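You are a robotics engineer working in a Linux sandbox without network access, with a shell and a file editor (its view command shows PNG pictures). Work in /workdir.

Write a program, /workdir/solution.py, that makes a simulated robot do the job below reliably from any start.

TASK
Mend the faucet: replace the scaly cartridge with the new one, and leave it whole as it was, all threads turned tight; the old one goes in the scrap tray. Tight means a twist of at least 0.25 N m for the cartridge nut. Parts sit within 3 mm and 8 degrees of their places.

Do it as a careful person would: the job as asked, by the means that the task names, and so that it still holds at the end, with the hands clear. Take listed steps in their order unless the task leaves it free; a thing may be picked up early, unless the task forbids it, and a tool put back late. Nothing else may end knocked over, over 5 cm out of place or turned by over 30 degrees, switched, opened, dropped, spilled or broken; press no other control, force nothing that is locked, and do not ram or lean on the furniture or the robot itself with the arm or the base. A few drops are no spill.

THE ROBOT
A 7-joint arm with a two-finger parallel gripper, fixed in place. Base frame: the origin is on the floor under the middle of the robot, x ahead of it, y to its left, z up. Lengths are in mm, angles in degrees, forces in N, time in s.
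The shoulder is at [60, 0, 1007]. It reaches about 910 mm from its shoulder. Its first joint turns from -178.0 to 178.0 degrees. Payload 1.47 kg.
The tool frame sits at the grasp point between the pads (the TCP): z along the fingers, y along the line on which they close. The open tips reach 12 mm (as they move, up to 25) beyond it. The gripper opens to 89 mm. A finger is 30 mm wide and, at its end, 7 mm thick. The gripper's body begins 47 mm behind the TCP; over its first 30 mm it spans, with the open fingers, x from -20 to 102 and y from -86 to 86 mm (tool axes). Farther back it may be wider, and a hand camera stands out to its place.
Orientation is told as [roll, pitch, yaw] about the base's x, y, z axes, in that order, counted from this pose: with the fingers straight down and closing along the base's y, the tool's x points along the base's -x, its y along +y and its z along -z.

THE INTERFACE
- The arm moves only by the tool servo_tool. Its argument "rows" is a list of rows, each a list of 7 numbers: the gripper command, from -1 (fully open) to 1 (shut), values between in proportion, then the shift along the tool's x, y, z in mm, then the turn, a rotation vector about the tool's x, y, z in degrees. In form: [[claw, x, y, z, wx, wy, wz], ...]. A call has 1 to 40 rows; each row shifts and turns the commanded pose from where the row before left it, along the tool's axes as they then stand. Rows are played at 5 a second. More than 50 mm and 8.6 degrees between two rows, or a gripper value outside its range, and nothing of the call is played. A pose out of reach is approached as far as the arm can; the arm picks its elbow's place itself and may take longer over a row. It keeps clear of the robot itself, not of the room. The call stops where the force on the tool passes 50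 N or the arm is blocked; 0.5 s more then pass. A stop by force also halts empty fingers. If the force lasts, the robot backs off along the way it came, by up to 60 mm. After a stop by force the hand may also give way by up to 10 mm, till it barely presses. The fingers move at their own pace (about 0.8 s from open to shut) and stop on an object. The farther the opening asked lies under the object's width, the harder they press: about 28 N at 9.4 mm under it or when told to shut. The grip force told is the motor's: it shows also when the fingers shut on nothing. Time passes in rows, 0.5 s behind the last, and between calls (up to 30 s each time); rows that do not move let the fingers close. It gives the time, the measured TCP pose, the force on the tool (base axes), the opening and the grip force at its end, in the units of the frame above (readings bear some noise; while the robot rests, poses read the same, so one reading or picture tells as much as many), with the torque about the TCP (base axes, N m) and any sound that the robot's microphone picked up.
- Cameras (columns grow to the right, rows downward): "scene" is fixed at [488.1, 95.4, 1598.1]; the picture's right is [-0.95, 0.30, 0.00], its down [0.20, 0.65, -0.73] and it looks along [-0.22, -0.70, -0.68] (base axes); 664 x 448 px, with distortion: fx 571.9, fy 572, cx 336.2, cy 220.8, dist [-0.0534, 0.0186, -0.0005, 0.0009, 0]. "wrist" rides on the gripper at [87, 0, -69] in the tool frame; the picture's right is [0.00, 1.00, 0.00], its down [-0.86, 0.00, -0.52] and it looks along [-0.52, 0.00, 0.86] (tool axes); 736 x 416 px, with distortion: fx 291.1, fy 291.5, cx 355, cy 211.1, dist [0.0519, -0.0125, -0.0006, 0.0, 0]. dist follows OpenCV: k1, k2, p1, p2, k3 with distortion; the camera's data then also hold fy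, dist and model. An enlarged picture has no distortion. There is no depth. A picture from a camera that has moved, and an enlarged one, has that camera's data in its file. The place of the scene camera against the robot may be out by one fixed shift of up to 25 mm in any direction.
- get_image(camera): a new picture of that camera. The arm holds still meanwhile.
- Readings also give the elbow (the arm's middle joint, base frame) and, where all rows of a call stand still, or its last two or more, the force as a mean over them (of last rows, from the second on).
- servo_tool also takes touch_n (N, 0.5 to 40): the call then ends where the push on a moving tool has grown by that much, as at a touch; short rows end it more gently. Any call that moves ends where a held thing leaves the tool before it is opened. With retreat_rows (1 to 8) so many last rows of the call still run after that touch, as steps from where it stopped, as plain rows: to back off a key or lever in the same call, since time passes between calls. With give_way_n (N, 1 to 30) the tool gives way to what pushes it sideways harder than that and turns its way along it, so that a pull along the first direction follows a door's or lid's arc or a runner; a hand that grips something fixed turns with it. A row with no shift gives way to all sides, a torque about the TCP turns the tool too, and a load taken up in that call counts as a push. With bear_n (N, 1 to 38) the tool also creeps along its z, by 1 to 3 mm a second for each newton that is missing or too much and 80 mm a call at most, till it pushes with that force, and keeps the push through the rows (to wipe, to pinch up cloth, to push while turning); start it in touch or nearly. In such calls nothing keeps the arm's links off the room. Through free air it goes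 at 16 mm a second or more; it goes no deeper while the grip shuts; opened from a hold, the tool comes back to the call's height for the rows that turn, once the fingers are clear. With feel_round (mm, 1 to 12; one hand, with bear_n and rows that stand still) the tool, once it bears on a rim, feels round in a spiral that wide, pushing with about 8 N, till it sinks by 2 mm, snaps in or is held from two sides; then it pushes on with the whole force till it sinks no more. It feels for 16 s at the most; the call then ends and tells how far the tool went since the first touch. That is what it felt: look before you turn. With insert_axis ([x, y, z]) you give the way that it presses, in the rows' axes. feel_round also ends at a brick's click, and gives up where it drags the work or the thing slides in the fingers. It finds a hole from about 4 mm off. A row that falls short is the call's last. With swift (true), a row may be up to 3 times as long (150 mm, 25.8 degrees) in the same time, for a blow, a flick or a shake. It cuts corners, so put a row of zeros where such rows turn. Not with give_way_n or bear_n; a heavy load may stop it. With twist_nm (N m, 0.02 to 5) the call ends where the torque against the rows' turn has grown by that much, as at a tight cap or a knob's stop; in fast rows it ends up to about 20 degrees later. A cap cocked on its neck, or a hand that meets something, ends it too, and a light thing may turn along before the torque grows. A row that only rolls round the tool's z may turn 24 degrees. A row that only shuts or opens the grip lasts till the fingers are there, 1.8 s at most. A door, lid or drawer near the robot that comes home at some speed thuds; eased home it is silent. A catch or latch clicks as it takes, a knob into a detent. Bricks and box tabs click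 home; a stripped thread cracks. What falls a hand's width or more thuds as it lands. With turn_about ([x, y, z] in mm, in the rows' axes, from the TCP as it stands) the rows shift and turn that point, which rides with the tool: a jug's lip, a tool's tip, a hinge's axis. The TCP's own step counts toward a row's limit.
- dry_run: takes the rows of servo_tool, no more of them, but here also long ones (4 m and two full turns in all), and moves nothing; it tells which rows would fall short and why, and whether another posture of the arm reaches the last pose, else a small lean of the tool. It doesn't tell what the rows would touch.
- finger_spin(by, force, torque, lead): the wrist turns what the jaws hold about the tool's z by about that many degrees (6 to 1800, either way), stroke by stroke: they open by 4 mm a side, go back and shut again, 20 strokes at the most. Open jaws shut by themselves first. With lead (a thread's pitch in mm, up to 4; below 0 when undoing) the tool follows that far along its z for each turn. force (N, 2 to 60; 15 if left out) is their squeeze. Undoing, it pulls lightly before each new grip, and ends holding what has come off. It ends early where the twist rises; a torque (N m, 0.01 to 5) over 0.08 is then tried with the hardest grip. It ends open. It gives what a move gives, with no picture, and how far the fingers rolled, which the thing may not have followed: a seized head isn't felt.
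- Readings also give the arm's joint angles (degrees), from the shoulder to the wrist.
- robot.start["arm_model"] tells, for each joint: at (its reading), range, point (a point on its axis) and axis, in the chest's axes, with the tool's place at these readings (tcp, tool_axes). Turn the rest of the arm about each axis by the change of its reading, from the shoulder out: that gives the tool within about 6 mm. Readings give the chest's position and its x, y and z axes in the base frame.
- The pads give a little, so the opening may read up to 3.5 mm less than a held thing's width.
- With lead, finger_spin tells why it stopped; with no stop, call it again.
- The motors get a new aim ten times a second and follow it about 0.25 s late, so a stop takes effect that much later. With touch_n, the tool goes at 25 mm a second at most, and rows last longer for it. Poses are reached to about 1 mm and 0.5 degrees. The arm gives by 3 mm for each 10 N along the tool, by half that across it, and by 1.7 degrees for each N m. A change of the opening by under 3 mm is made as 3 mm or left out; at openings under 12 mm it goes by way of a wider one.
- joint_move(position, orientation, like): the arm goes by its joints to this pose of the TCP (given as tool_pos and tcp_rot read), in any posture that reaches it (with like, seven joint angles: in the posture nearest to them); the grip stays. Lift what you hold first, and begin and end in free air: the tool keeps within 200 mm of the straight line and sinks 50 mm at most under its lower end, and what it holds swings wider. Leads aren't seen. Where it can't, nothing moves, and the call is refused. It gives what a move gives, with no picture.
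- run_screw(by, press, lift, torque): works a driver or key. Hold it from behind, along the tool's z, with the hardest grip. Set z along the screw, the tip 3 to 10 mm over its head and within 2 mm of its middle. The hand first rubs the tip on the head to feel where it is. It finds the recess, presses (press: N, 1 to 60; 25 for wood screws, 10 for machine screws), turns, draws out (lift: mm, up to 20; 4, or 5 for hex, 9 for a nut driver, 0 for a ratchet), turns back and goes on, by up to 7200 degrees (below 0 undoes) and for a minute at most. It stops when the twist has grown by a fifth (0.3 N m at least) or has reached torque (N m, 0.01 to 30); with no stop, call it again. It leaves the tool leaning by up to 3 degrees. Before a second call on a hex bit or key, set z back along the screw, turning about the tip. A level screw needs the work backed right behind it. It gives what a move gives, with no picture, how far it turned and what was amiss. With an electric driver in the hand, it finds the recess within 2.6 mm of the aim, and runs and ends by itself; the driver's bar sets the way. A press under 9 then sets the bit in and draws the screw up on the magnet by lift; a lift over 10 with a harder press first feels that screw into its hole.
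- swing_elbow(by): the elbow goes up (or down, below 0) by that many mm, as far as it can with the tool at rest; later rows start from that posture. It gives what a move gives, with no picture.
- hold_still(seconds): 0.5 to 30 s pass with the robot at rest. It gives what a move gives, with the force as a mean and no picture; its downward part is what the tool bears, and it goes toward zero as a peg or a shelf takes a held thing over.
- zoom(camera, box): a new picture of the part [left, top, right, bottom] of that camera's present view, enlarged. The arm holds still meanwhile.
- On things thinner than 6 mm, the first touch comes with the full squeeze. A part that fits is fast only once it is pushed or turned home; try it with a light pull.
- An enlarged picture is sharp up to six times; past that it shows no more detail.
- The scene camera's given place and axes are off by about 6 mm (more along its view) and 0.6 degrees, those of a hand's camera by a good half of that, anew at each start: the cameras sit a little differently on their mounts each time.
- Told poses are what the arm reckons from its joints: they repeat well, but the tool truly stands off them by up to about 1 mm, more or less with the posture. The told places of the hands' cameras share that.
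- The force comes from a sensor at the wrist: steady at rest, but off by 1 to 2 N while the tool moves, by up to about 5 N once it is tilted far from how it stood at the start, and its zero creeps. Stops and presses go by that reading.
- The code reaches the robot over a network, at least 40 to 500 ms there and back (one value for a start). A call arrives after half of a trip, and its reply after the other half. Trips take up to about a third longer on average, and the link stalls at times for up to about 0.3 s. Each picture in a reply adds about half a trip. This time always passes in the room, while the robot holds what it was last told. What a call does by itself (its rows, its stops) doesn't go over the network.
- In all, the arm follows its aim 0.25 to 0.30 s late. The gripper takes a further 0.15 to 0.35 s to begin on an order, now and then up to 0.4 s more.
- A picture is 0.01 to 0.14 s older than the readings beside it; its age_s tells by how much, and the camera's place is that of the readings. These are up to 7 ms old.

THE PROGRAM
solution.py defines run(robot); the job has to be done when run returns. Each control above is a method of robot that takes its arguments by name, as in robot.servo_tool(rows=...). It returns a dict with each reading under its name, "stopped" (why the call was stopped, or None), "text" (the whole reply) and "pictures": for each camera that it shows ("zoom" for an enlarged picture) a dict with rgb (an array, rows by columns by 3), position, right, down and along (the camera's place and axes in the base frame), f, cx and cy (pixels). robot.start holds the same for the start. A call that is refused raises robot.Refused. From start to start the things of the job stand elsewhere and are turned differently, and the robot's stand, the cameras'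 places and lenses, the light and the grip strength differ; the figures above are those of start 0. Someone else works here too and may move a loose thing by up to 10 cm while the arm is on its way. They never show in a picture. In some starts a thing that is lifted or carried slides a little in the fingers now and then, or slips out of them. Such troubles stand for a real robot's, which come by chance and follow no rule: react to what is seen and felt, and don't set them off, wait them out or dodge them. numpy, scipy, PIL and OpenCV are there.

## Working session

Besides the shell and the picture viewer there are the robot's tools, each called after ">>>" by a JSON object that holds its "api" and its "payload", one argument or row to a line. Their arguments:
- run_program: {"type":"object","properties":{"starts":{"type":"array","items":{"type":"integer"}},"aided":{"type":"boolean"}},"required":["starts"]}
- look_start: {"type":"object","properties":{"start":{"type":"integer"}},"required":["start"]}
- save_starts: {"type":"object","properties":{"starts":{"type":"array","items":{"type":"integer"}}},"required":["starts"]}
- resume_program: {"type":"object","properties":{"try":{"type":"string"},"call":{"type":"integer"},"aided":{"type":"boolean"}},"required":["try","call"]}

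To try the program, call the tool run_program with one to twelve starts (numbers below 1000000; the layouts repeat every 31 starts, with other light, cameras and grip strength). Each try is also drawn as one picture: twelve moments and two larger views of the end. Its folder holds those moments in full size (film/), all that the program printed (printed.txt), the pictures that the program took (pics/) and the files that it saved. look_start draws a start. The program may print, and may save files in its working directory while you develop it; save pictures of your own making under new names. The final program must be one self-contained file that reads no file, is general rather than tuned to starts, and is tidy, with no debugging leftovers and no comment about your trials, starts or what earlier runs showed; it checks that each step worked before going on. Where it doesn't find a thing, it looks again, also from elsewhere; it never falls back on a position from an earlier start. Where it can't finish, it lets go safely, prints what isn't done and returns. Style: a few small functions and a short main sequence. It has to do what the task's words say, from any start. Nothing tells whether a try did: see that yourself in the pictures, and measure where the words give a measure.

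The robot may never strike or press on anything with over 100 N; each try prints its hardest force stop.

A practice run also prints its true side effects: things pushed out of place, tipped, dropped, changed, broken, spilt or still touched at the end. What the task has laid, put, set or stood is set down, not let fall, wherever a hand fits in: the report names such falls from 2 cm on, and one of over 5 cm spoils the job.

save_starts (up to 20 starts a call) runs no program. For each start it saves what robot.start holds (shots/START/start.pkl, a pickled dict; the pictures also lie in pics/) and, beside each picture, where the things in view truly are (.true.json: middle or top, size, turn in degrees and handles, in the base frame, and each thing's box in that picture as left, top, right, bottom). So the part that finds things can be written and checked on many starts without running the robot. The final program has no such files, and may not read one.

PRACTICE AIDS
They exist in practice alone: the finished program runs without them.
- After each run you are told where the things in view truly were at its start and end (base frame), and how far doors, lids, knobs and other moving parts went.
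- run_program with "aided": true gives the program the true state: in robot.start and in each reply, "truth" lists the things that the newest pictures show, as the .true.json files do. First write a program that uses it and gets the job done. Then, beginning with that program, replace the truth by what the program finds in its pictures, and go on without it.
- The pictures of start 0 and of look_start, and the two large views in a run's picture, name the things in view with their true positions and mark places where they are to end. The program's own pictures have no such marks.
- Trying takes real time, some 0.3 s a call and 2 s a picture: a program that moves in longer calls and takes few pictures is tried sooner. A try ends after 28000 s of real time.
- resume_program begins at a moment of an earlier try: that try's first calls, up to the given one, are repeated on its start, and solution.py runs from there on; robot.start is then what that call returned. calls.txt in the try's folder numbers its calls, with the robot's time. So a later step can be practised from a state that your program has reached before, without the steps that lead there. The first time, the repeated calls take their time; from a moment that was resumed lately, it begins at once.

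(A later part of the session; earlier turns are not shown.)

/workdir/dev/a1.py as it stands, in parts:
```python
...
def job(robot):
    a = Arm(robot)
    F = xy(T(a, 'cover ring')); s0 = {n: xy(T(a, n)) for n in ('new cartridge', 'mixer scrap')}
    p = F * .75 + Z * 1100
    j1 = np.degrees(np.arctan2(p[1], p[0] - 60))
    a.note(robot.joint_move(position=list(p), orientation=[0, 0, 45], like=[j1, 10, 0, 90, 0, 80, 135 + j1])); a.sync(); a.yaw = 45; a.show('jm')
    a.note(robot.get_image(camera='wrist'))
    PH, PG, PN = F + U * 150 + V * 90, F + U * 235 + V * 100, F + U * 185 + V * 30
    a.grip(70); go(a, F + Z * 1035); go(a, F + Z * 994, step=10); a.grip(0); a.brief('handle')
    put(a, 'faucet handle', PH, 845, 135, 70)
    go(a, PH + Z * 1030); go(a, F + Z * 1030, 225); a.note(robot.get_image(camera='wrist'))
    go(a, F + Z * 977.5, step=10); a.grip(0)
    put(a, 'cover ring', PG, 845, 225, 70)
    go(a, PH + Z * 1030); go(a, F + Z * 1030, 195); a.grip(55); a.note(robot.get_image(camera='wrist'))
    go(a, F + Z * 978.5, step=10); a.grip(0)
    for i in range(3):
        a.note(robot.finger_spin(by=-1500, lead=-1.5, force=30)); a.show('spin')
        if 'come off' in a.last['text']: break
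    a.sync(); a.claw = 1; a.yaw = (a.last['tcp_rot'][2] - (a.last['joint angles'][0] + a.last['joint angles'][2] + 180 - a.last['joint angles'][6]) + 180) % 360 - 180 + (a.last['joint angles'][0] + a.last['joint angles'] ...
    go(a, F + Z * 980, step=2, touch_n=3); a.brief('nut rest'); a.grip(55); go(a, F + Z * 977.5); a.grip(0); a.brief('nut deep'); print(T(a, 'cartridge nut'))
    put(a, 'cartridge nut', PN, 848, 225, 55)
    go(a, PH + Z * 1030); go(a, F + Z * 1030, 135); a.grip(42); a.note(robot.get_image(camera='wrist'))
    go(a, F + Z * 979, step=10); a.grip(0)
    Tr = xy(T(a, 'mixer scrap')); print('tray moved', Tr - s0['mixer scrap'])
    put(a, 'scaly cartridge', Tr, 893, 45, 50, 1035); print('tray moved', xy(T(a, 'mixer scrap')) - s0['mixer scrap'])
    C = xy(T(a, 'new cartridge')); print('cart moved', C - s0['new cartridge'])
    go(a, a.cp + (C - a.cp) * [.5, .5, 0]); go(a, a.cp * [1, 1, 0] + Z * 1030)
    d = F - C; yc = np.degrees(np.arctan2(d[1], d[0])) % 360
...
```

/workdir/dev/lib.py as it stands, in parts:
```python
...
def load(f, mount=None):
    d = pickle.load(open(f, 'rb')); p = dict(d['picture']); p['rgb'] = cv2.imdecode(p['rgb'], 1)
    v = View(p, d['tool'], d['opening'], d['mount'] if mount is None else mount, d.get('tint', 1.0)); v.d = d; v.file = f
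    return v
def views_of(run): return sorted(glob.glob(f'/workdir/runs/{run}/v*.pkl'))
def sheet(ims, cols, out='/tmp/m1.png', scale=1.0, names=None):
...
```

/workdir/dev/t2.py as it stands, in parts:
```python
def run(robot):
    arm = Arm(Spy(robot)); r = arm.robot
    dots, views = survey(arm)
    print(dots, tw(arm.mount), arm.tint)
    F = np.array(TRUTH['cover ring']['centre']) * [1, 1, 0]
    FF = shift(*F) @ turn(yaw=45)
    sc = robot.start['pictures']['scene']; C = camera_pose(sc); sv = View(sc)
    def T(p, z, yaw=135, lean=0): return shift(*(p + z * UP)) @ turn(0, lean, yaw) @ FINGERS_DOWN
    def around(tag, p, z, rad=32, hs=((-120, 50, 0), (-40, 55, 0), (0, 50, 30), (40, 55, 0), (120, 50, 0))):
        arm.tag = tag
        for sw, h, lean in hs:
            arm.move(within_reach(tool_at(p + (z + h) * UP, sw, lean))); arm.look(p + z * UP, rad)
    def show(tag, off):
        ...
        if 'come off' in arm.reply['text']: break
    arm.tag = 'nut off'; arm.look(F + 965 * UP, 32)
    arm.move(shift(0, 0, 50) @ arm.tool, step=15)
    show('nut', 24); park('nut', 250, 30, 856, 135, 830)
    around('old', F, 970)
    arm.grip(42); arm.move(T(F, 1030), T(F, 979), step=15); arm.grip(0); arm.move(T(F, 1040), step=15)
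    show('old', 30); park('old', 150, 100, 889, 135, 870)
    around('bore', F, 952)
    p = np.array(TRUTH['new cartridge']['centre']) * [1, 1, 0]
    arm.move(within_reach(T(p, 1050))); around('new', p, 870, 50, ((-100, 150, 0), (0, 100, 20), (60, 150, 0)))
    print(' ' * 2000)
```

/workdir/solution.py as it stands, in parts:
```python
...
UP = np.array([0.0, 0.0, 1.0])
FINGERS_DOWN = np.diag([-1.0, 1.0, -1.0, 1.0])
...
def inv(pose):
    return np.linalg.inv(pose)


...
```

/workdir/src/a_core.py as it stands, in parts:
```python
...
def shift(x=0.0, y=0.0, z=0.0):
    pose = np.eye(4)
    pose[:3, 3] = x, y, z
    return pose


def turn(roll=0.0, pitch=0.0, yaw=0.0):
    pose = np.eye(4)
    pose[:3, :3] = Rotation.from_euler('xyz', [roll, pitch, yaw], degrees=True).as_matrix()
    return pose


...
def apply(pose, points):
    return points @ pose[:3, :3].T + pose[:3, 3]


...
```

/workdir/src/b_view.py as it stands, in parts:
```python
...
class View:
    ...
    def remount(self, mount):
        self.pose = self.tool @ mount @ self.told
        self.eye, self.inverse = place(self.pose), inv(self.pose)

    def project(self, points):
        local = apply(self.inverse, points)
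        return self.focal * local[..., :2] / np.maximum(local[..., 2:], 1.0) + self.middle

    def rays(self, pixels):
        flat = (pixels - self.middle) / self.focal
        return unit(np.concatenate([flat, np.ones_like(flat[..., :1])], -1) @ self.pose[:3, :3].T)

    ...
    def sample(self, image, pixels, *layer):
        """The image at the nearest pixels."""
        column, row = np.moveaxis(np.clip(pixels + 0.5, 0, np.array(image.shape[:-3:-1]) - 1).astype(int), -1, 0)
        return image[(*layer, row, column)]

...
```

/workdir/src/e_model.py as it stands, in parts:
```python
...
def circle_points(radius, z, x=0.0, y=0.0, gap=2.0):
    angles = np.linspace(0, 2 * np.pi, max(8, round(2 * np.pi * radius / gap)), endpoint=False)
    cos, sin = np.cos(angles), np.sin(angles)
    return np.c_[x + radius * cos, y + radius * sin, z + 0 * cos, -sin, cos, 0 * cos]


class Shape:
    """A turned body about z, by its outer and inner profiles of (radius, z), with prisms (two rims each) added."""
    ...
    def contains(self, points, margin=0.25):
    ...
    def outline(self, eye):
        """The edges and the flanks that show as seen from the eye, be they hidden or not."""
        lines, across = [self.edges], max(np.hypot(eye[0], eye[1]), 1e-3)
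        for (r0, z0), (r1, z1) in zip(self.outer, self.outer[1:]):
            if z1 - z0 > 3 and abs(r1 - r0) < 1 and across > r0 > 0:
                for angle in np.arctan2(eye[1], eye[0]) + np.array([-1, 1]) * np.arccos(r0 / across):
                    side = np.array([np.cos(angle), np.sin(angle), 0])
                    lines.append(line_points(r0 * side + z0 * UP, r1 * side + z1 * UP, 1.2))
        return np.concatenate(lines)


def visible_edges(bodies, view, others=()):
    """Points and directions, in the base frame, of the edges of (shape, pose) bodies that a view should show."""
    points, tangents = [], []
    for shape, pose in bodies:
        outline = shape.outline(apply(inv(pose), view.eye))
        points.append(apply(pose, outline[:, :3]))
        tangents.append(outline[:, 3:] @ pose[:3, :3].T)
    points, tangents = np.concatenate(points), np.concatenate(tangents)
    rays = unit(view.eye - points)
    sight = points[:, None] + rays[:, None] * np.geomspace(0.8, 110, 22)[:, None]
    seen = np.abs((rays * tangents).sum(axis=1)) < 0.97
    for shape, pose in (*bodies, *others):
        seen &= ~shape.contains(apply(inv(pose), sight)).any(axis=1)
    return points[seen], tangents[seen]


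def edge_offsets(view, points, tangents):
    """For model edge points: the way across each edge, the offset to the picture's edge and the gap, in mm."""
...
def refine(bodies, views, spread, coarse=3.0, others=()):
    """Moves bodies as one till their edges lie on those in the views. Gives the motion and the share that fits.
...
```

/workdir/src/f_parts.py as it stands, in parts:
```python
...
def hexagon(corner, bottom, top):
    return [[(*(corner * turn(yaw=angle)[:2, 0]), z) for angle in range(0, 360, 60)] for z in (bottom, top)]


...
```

View /tmp/m1.png

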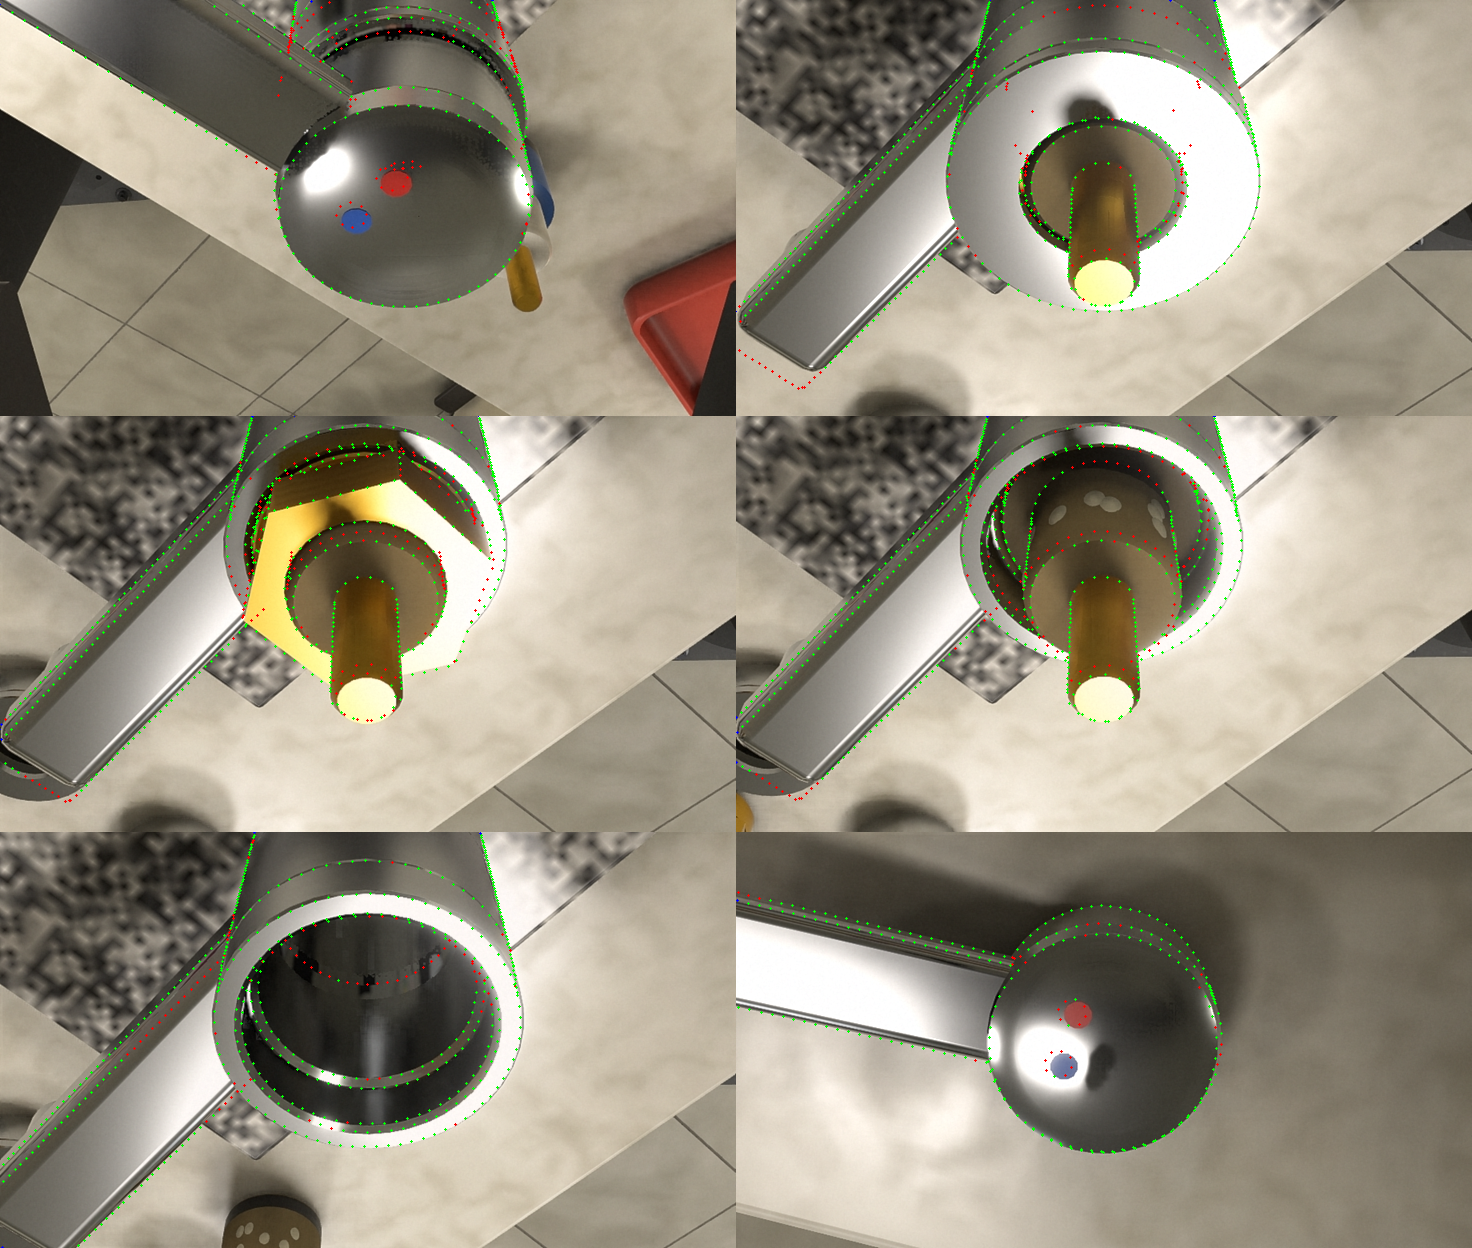

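View /tmp/m2.png

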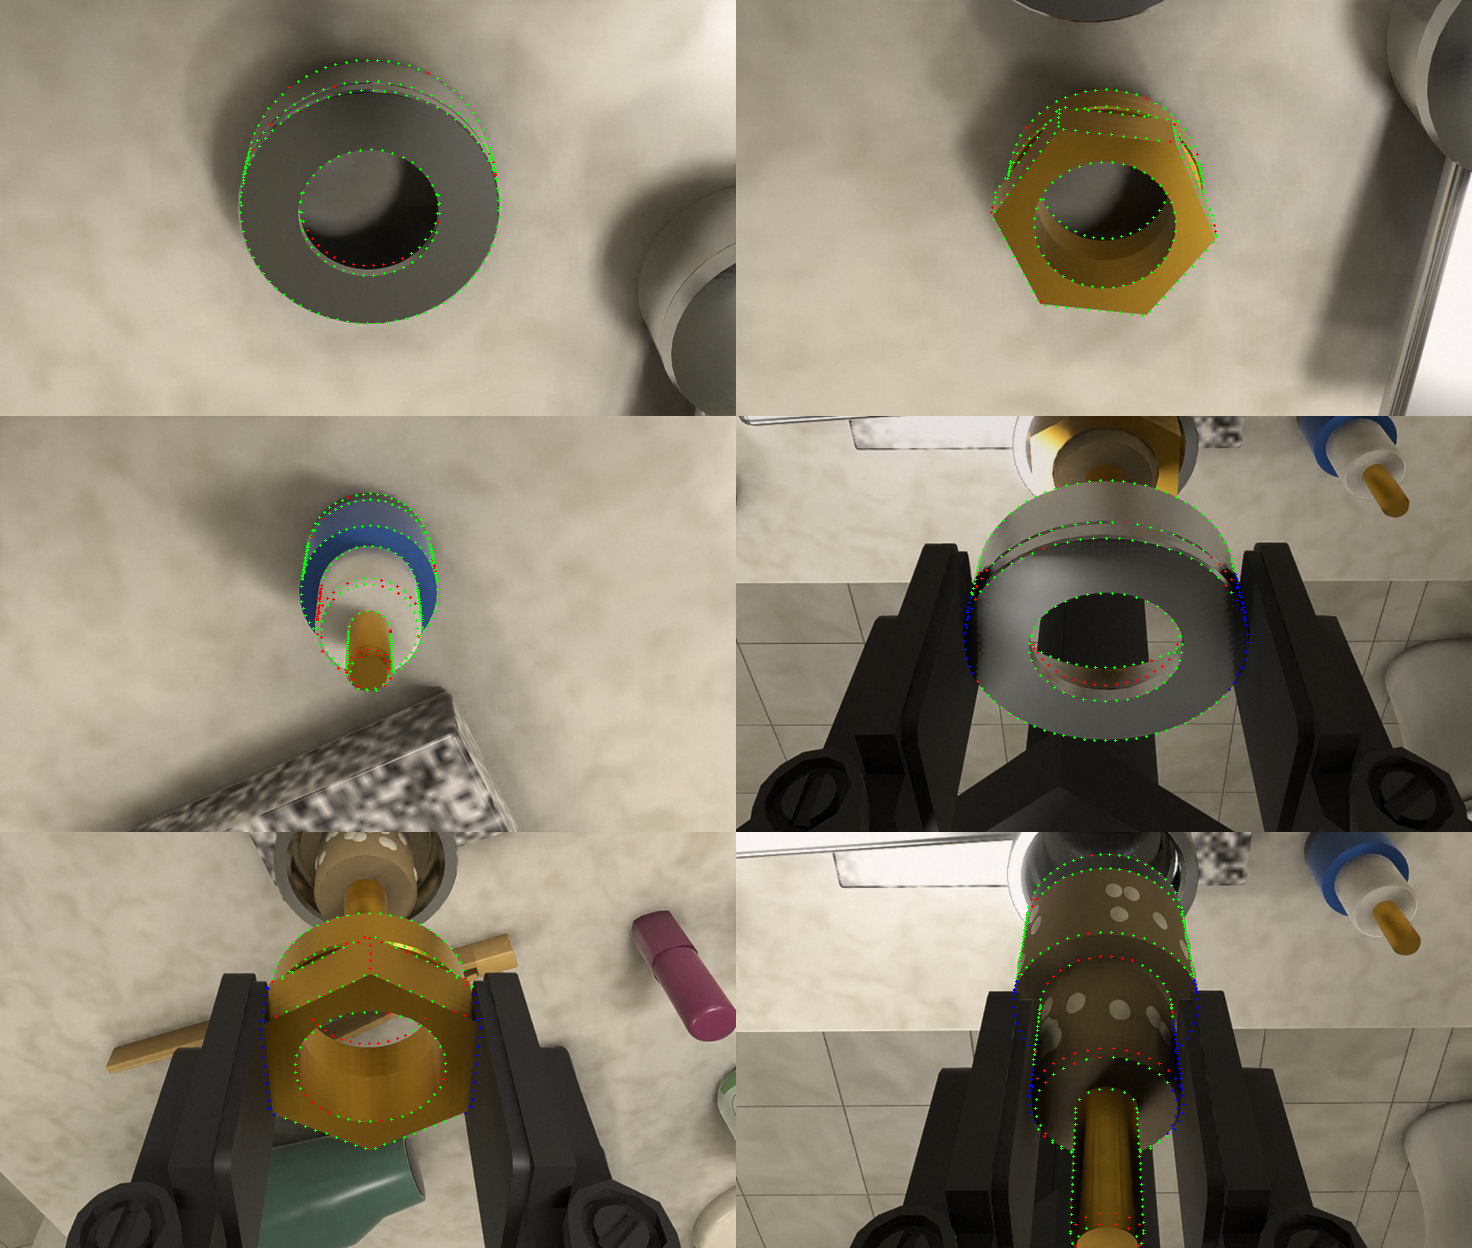

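```bash
cd /workdir; python - <<'EOF'
s=open('src/e_model.py').read()
s=s.replace("""    sight = points[:, None] + rays[:, None] * np.geomspace(0.8, 110, 22)[:, None]
    seen = np.abs((rays * tangents).sum(axis=1)) < 0.97
    for shape, pose in (*bodies, *others):
        seen &= ~shape.contains(apply(inv(pose), sight)).any(axis=1)
""","""    sight = points[:, None] + rays[:, None] * np.geomspace(0.9, 100, 36)[:, None]
    # Foreshortened edges are thinned out, so that each counts by its length in the picture.
    seen = np.linalg.norm(np.cross(rays, tangents), axis=1) > np.arange(len(points)) * 0.618 % 1
    for shape, pose in (*bodies, *others):
        seen[seen] = ~shape.contains(apply(inv(pose), sight[seen])).any(axis=1)
""").replace("r1 * side + z1 * UP, 1.2))","r1 * side + z1 * UP, 1.5))")
open('src/e_model.py','w').write(s)
EOF
cat > /tmp/g.py <<'EOF'
exec(open('/workdir/dev/lib.py').read())
def build(q):
    H=Shape([(q['hr'],0),(q['hr'],q['h1']),(q['hr2'],q['h2']),(0,27)],[(5.5,0),(5.5,19)],[bar(19,q['lx'],q['lw'],q['l0'],q['l1'],q['lr'])],[circle_points(q['dr'],q['dz'],q['dx'],y) for y in (-5,5)])
    R=Shape([(q['rr'],0),(q['rr'],q['r1']),(q['rr2'],q['r2'])],[(22,0),(22,q['r4']),(q['rh2'],q['r4']+.01),(q['rh'],q['r3']),(q['rh'],q['r2'])])
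    N=Shape([(q['nr'],0),(q['nr'],q['n1'])],[(q['nh0'],0),(q['nh'],q['n3'])],[hexagon(q['nc'],q['n2'],q['n3'])])
    C=Shape([(17.5,q['c0']),(17.5,q['c1']),(17.5,q['c2']),(q['cn'],q['c2']+.01),(q['cn'],q['c3']),(q['cn2'],q['c4']),(q['cs'],q['c4']+.01),(q['cs'],q['c5']),(q['cs2'],80)])
    B=Shape([(q['br'],25),(q['br'],q['b1']),(q['br2'],132)],[(q['bi'],q['b0']),(q['bi'],q['b2']),(q['bi2'],q['b3']),(q['bi3'],q['b4']),(q['bi4'],132)],[bar(22,q['sx'],q['sw'],q['s0'],q['s1'],q['sr'])])
    return dict(H=H,R=R,N=N,C=C,B=B)
q=dict(hr=22,h1=21,hr2=20.8,h2=24.6,lx=86.3,lw=9.6,l0=16,l1=22,lr=7,dr=2.5,dz=27,dx=6.5,rr=24.5,r1=12,rr2=24.2,r2=15.8,r3=13,r4=12,rh=13.1,rh2=13.1,
 nr=19,n1=9,nh0=13.5,nh=12.9,nc=20.8,n2=9.5,n3=20,c0=2,c1=8,c2=32,cn=12.4,c3=56.2,cn2=11.3,c4=57,cs=4.9,c5=79,cs2=4.1,br=24,b1=122,br2=23.5,bi=17.8,b0=90,b2=121,bi2=19,b3=122.2,bi3=19.4,b4=131,bi4=20.3,sx=111,sw=11.5,s0=76,s1=87,sr=14)
sets=[]
for run,F in (('021_start2',shift(470,-498,819.2)),('021_start13',shift(363,-463,820.8))):
    fs=views_of(run); M=load(fs[-1]).d['mount']; vs=[load(f,M) for f in fs]; F=F@turn(yaw=45)
    G=lambda t:[v for v in vs if v.d['tag']==t]
    def tp(g,n):
        t=g[0].d['truth'][n]; return shift(*t['centre'][:2],F[2,3])@turn(yaw=t['yaw']+180)
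    C=('C',F@shift(z=90)); B=('B',F); S=(3,3,3,2,2,10); SH=(5,1,5,2,10,2)
    if run[-1]=='2':
        sets+=[([('R',F@shift(z=132)),C,B],G('ring')[1:3],S),([C,B],G('old')[1:3],S),([('C',tp(G('new'),'new cartridge'))],G('new')[:2],S),([('R',tp(G('ring parked'),'cover ring'))],G('ring parked')[:2],S)]
    sets+=[([('H',F@shift(z=149.5)@turn(pitch=2))],[v for v in G('')[4:] if v.d['point'] is not None][1:6:2],S),([('N',F@shift(z=123.5)@turn(yaw=30))],G('nut')[1:3],S),([B],G('bore')[1:4:2],S),
      ([('H',tp(G('handle parked'),'faucet handle')@shift(-32.5))],G('handle parked')[:2],S),([('N',tp(G('nut parked'),'cartridge nut')@turn(yaw=30))],G('nut parked')[:2],S),
      ([('R',G('ring hand')[0].tool@shift(z=25.5)@FINGERS_DOWN)],G('ring hand'),SH),([('N',G('nut hand')[0].tool@shift(z=35)@FINGERS_DOWN)],G('nut hand'),SH),([('C',G('old hand')[0].tool@shift(z=69)@FINGERS_DOWN)],G('old hand'),SH)]
def score(sh,key):
    tot=0
    for b,g,_ in sets:
        bb=[(sh[k],p) for k,p in b if k==key]; oo=[(sh[k],p) for k,p in b if k!=key]
        if not bb: continue
        for v in g:
            p,t=visible_edges(bb,v,oo); ok=v.sample(v.unhidden,v.project(p)); _,_,gap,px=edge_offsets(v,p[ok],t[ok]); tot+=np.exp(-.5*(gap/.3)**2).mean()
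    return tot
for it in range(2):
    sh=build(q); out=[]
    for b,g,S in sets:
        m,s=refine([(sh[k],p) for k,p in b],g,S,2 if it==0 else 1); b[:]=[(k,m@p) for k,p in b]; out.append(f'{b[0][0]}{s:.2f}@{b[0][1][2,3]:.1f}')
    print(' '.join(out))
    for k in q:
        key={'h':'H','l':'H','d':'H','r':'R','n':'N','c':'C','b':'B','s':'B'}[k[0]]
        big=3 if k in('sx','s0','s1','sr','b0','lx','l0','l1','lr','c0','c1') else 1
        c=[q[k]+d*big for d in (0,-.15,.15,-.35,.35,-.7,.7)]
        sc=[score(build({**q,k:x}),key) for x in c]; q[k]=round(c[int(np.argmax(np.array(sc)+np.r_[.004,np.zeros(6)]))],2)
    print(q)
EOF
time python /tmp/g.py
```

```text
R0.74@951.1 C0.73@909.8 C0.65@818.8 R0.79@819.1 H0.75@968.7 N0.65@941.3 B0.70@819.3 H0.78@818.6 N0.80@819.3 R0.76@1001.8 N0.76@1001.8 C0.64@969.3 H0.73@969.7 N0.54@943.3 B0.70@820.0 H0.74@819.9 N0.66@820.8 R0.75@1003.0 N0.78@1002.2 C0.66@969.7
{'hr': 22, 'h1': 20.85, 'hr2': 20.8, 'h2': 24.75, 'lx': 87.35, 'lw': 9.45, 'l0': 15.55, 'l1': 22, 'lr': 7, 'dr': 2.5, 'dz': 26.65, 'dx': 6.15, 'rr': 24.5, 'r1': 11.65, 'rr2': 24.05, 'r2': 15.8, 'r3': 13.15, 'r4': 12.7, 'rh': 13.1, 'rh2': 13.8, 'nr': 18.85, 'n1': 8.65, 'nh0': 13.5, 'nh': 12.9, 'nc': 20.65, 'n2': 9.35, 'n3': 20, 'c0': 2, 'c1': 8, 'c2': 32.7, 'cn': 12.55, 'c3': 55.5, 'cn2': 11.45, 'c4': 56.85, 'cs': 4.9, 'c5': 78.85, 'cs2': 3.95, 'br': 23.85, 'b1': 122, 'br2': 23.5, 'bi': 17.45, 'b0': 87.9, 'b2': 121, 'bi2': 18.85, 'b3': 122.05, 'bi3': 19.4, 'b4': 131, 'bi4': 20.45, 'sx': 109.95, 'sw': 11.5, 's0': 76.45, 's1': 86.55, 'sr': 14}
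R0.77@951.3 C0.76@909.7 C0.67@818.7 R0.83@819.1 H0.78@968.6 N0.66@941.7 B0.73@819.3 H0.80@818.6 N0.85@819.4 R0.85@1001.7 N0.79@1001.9 C0.73@969.7 H0.76@969.6 N0.59@943.6 B0.72@820.1 H0.76@820.0 N0.75@821.0 R0.85@1002.8 N0.81@1002.5 C0.74@970.1
{'hr': 21.85, 'h1': 20.5, 'hr2': 20.8, 'h2': 24.75, 'lx': 87.35, 'lw': 9.45, 'l0': 15.55, 'l1': 21.55, 'lr': 7, 'dr': 2.5, 'dz': 27.0, 'dx': 6.0, 'rr': 24.5, 'r1': 11.65, 'rr2': 24.05, 'r2': 15.8, 'r3': 13.15, 'r4': 12.7, 'rh': 13.1, 'rh2': 13.8, 'nr': 18.85, 'n1': 8.65, 'nh0': 13.5, 'nh': 12.9, 'nc': 20.5, 'n2': 9.2, 'n3': 20, 'c0': 2, 'c1': 8, 'c2': 32.7, 'cn': 12.55, 'c3': 54.8, 'cn2': 11.45, 'c4': 56.7, 'cs': 4.9, 'c5': 78.85, 'cs2': 3.95, 'br': 23.85, 'b1': 122, 'br2': 23.5, 'bi': 17.45, 'b0': 86.85, 'b2': 121, 'bi2': 19.0, 'b3': 121.7, 'bi3': 19.4, 'b4': 131, 'bi4': 20.45, 'sx': 109.95, 'sw': 11.5, 's0': 76.45, 's1': 86.55, 'sr': 14}
real	0m22.561s
user	0m22.991s
sys	0m0.727s
```

```bash
cd /workdir; cat > src/f_parts.py <<'EOF'
# ---------------------------------------------------------------- the parts of the faucet

def bar(x0, x1, half, bottom, top, rise=0.0):
    return [[(x, -half, bottom + z), (x, half, bottom + z), (x, half, top + z), (x, -half, top + z)]
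            for x, z in ((x0, 0), (x1, rise))]


def hexagon(corner, bottom, top):
    return [[(*(corner * turn(yaw=angle)[:2, 0]), z) for angle in range(0, 360, 60)] for z in (bottom, top)]


DOTS = np.array([6.0, 0.0, 27.0])
HANDLE_SHAPE = Shape([(21.9, 0), (21.9, 20.7), (20.8, 24.7), (0, 27.3)], [(5.5, 0), (5.5, 19)],
                     [bar(19, 87, 9.5, 15.6, 21.8, 7)], [circle_points(2.5, DOTS[2], DOTS[0], y) for y in (-5, 5)])
RING_SHAPE = Shape([(24.5, 0), (24.5, 11.7), (24.1, 15.8)], [(22, 0), (22, 12.8), (13.4, 12.9), (13.1, 15.8)])
NUT_SHAPE = Shape([(18.9, 0), (18.9, 8.8)], [(13.5, 0), (12.9, 20.2)], [hexagon(20.6, 9.3, 20.2)])
CARTRIDGE_SHAPE = Shape([(17.5, 2), (17.5, 8), (17.5, 32.5), (12.5, 32.6), (12.5, 55.5), (11.4, 56.8), (4.9, 56.9),
                         (4.9, 79), (4, 80)])
BODY_SHAPE = Shape([(23.9, 25), (23.9, 122), (23.5, 132)], [(17.6, 88), (17.6, 121), (19, 122), (19.4, 131), (20.4, 132)],
                   [bar(22, 110, 11.5, 76.5, 86.5, 14), bar(-60, 90, 60, 0, 20)])


EOF
cat > /tmp/g.py <<'EOF'
exec(open('/workdir/dev/lib.py').read())
def plain_counter(view, faucet):
    colours = np.log(cv2.GaussianBlur(view.rgb, (0, 0), 1.3) / view.tint + 15).astype(np.float32)
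    slope = np.hypot(cv2.Sobel(colours, -1, 1, 0), cv2.Sobel(colours, -1, 0, 1)).max(axis=2) / 8
    plain = (slope < THR) & (np.ptp(colours, axis=2) < 0.25) & view.unhidden
    plain = cv2.morphologyEx(plain.astype(np.uint8), cv2.MORPH_OPEN, np.ones((7, 7), np.uint8))
    count, labels = cv2.connectedComponents(plain, connectivity=4)
    seeds = view.sample(labels, view.project(apply(faucet, circle_points(115, 0, 15)[:, :3])))
    kept = np.bincount(seeds, minlength=count) >= 12
    kept[0] = False
    return kept[labels], plain
THR=0.012
ims=[]
for run in ('020_start0','020_start1','020_start16','020_start24','020_start25','021_start2','021_start13'):
    fs=views_of(run); last=[load(f) for f in fs[:20]]
    vs=[v for v in last if v.d['point'] is None][-8:]
    c=vs[0].d['truth']['cover ring']['centre']; F=shift(*c[:2],820)@turn(yaw=45)
    for v in vs:
        if np.ndim(v.tint)==0: col=v.rgb.reshape(-1,3)+1.; v.tint=np.median(col/col[:,1:2],axis=0)
    for v in (vs[0],vs[4],vs[6]):
        m,p=plain_counter(v,F); im=v.rgb.copy(); im[m]=im[m]*.6+(0,100,0); im[(p>0)&~m]=im[(p>0)&~m]*.6+(0,0,100)
        for q in v.project(visible_edges([(BODY_SHAPE,F)],v)[0]): cv2.circle(im,tuple(q.astype(int).tolist()),1,(255,0,0),-1)
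        ims.append(im)
sheet(ims[:18],3,scale=.66)
EOF
time python /tmp/g.py
```

```text
real	0m2.865s
user	0m2.933s
sys	0m0.160s
```

View /tmp/m1.png

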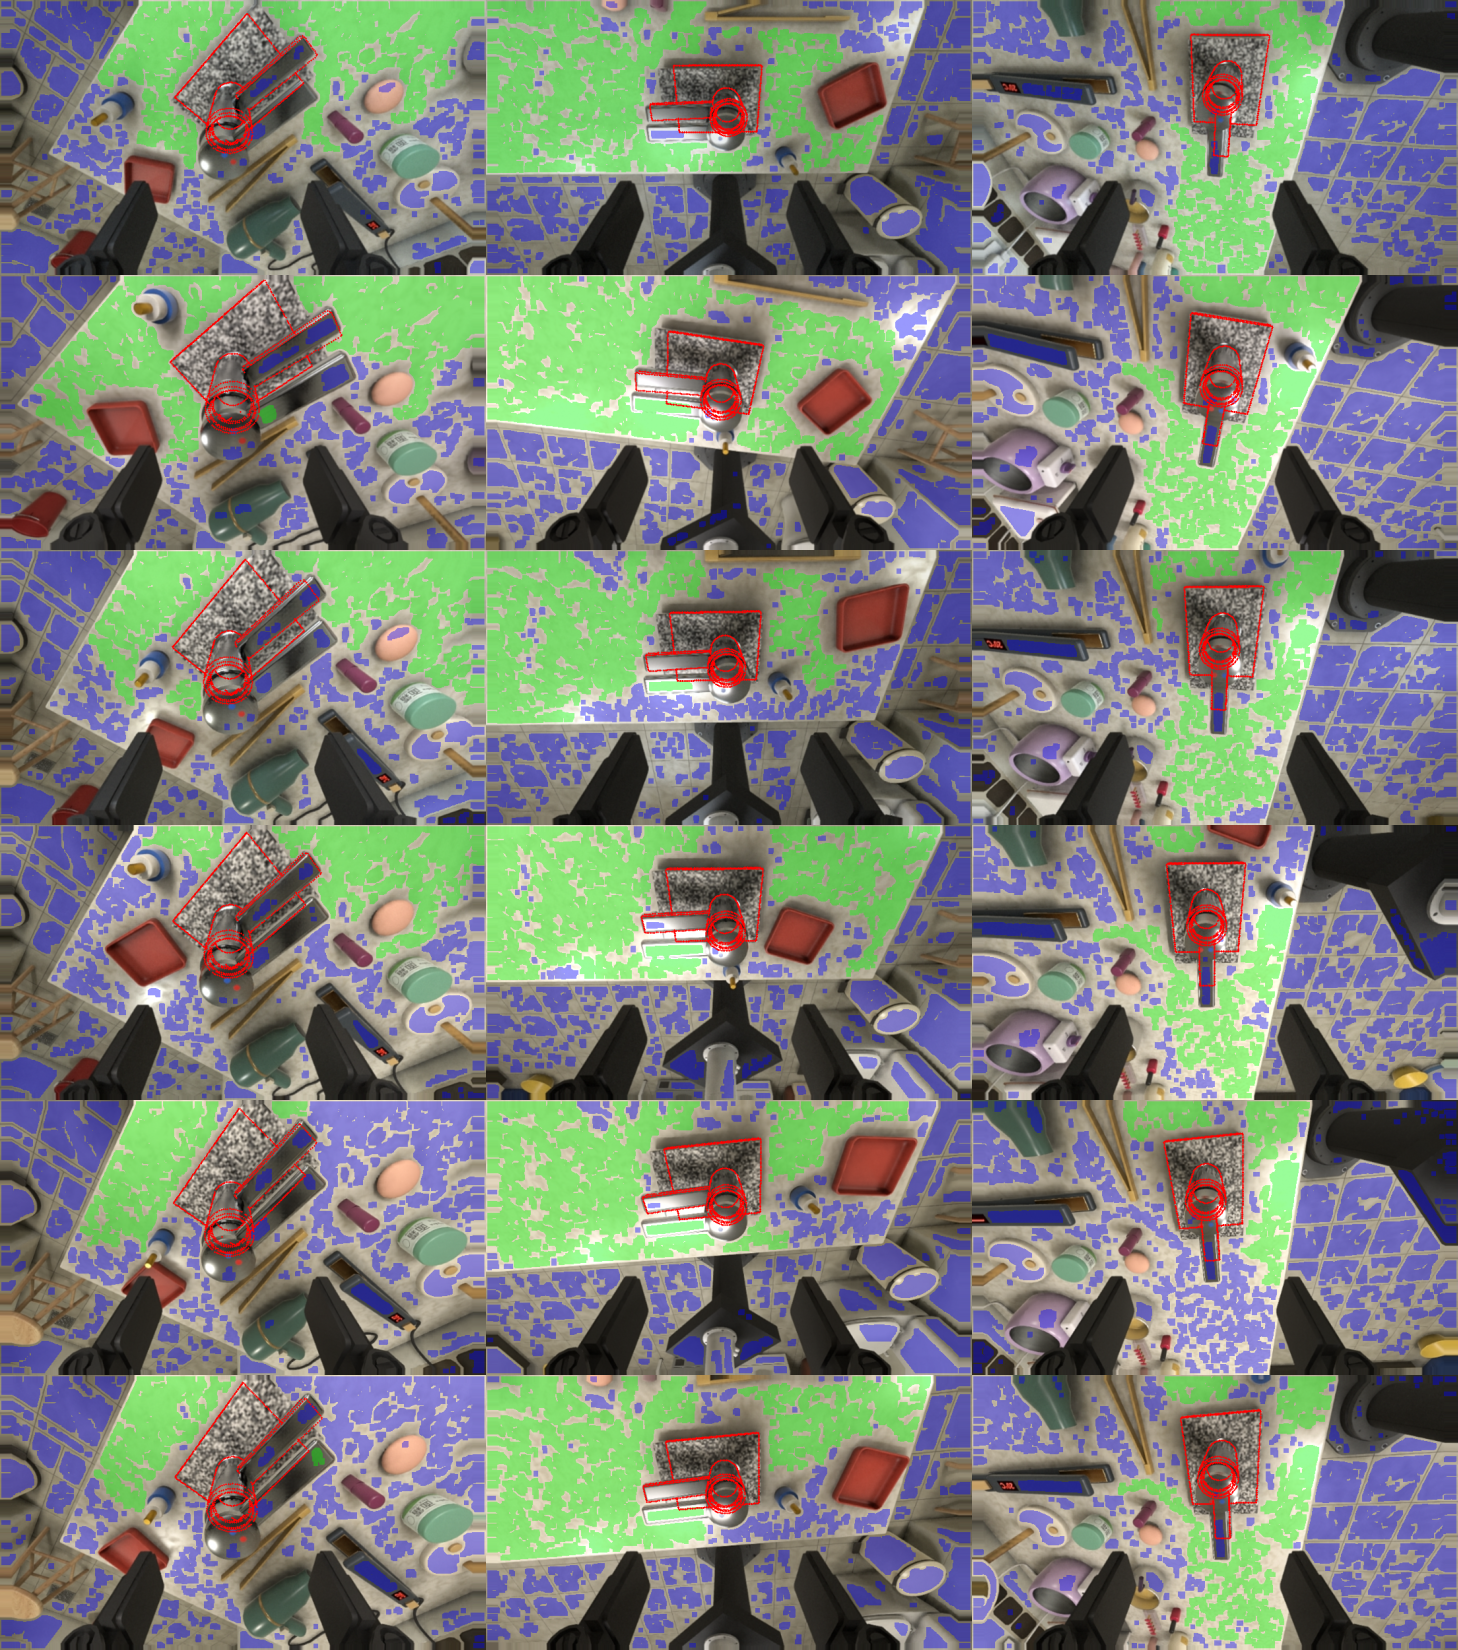

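```bash
cd /workdir; sed -i 's/bar(-60, 90, 60, 0, 20)/bar(-60, 108, 60, 0, 20)/' src/f_parts.py; cat > /tmp/g.py <<'EOF'
exec(open('/workdir/dev/lib.py').read())
def plain_counter(view, faucet):
    colours = np.log(cv2.GaussianBlur(view.rgb, (0, 0), 1.3) / view.tint + 15).astype(np.float32)
    slope = np.hypot(cv2.Sobel(colours, -1, 1, 0), cv2.Sobel(colours, -1, 0, 1)).max(axis=2) / 8
    plain = (slope < THR) & (np.ptp(colours, axis=2) < 0.25) & view.unhidden
    plain = cv2.morphologyEx(plain.astype(np.uint8), cv2.MORPH_OPEN, np.ones((7, 7), np.uint8))
    count, labels = cv2.connectedComponents(plain, connectivity=4)
    seeds = view.sample(labels, view.project(apply(faucet, circle_points(125, 0, 24)[:, :3])))
    kept = np.bincount(seeds, minlength=count) >= 12
    kept[0] = False
    return kept[labels]
ims=[]
for run in ('020_start0','020_start1','020_start16','020_start24','020_start25','021_start2','021_start13'):
    fs=views_of(run); last=[load(f) for f in fs[:20]]
    vs=[v for v in last if v.d['point'] is None][-8:]
    c=vs[0].d['truth']['cover ring']['centre']; F=shift(*c[:2],820)@turn(yaw=45)
    M=load(fs[-1]).d['mount']
    for v in vs:
        v.remount(M)
        if np.ndim(v.tint)==0: col=v.rgb.reshape(-1,3)+1.; v.tint=np.median(col/col[:,1:2],axis=0)
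    g=np.arange(-450,450,4.); X,Y=np.meshgrid(g,g[::-1]); P=apply(F,np.dstack([X,Y,0*X]))
    for THR in (0.017,0.024,0.033):
        ms=[plain_counter(v,F) for v in vs]
        votes=lambda z: sum(v.sample(m,v.project(P+z*UP)).astype(int) for v,m in zip(vs,ms))
        v0=votes(0)
        H=np.zeros(v0.shape); solid=v0==0
        for z in range(10,160,10):
            H[solid]=z; solid&=votes(z)==0
        im=np.dstack([H*1.6,(v0>=2)*100+v0*19,(v0==1)*255]).astype(np.uint8)
        ims.append(im)
sheet(ims,6,scale=1.1)
EOF
time python /tmp/g.py
```

```text
real	0m14.038s
user	0m14.013s
sys	0m0.511s
```

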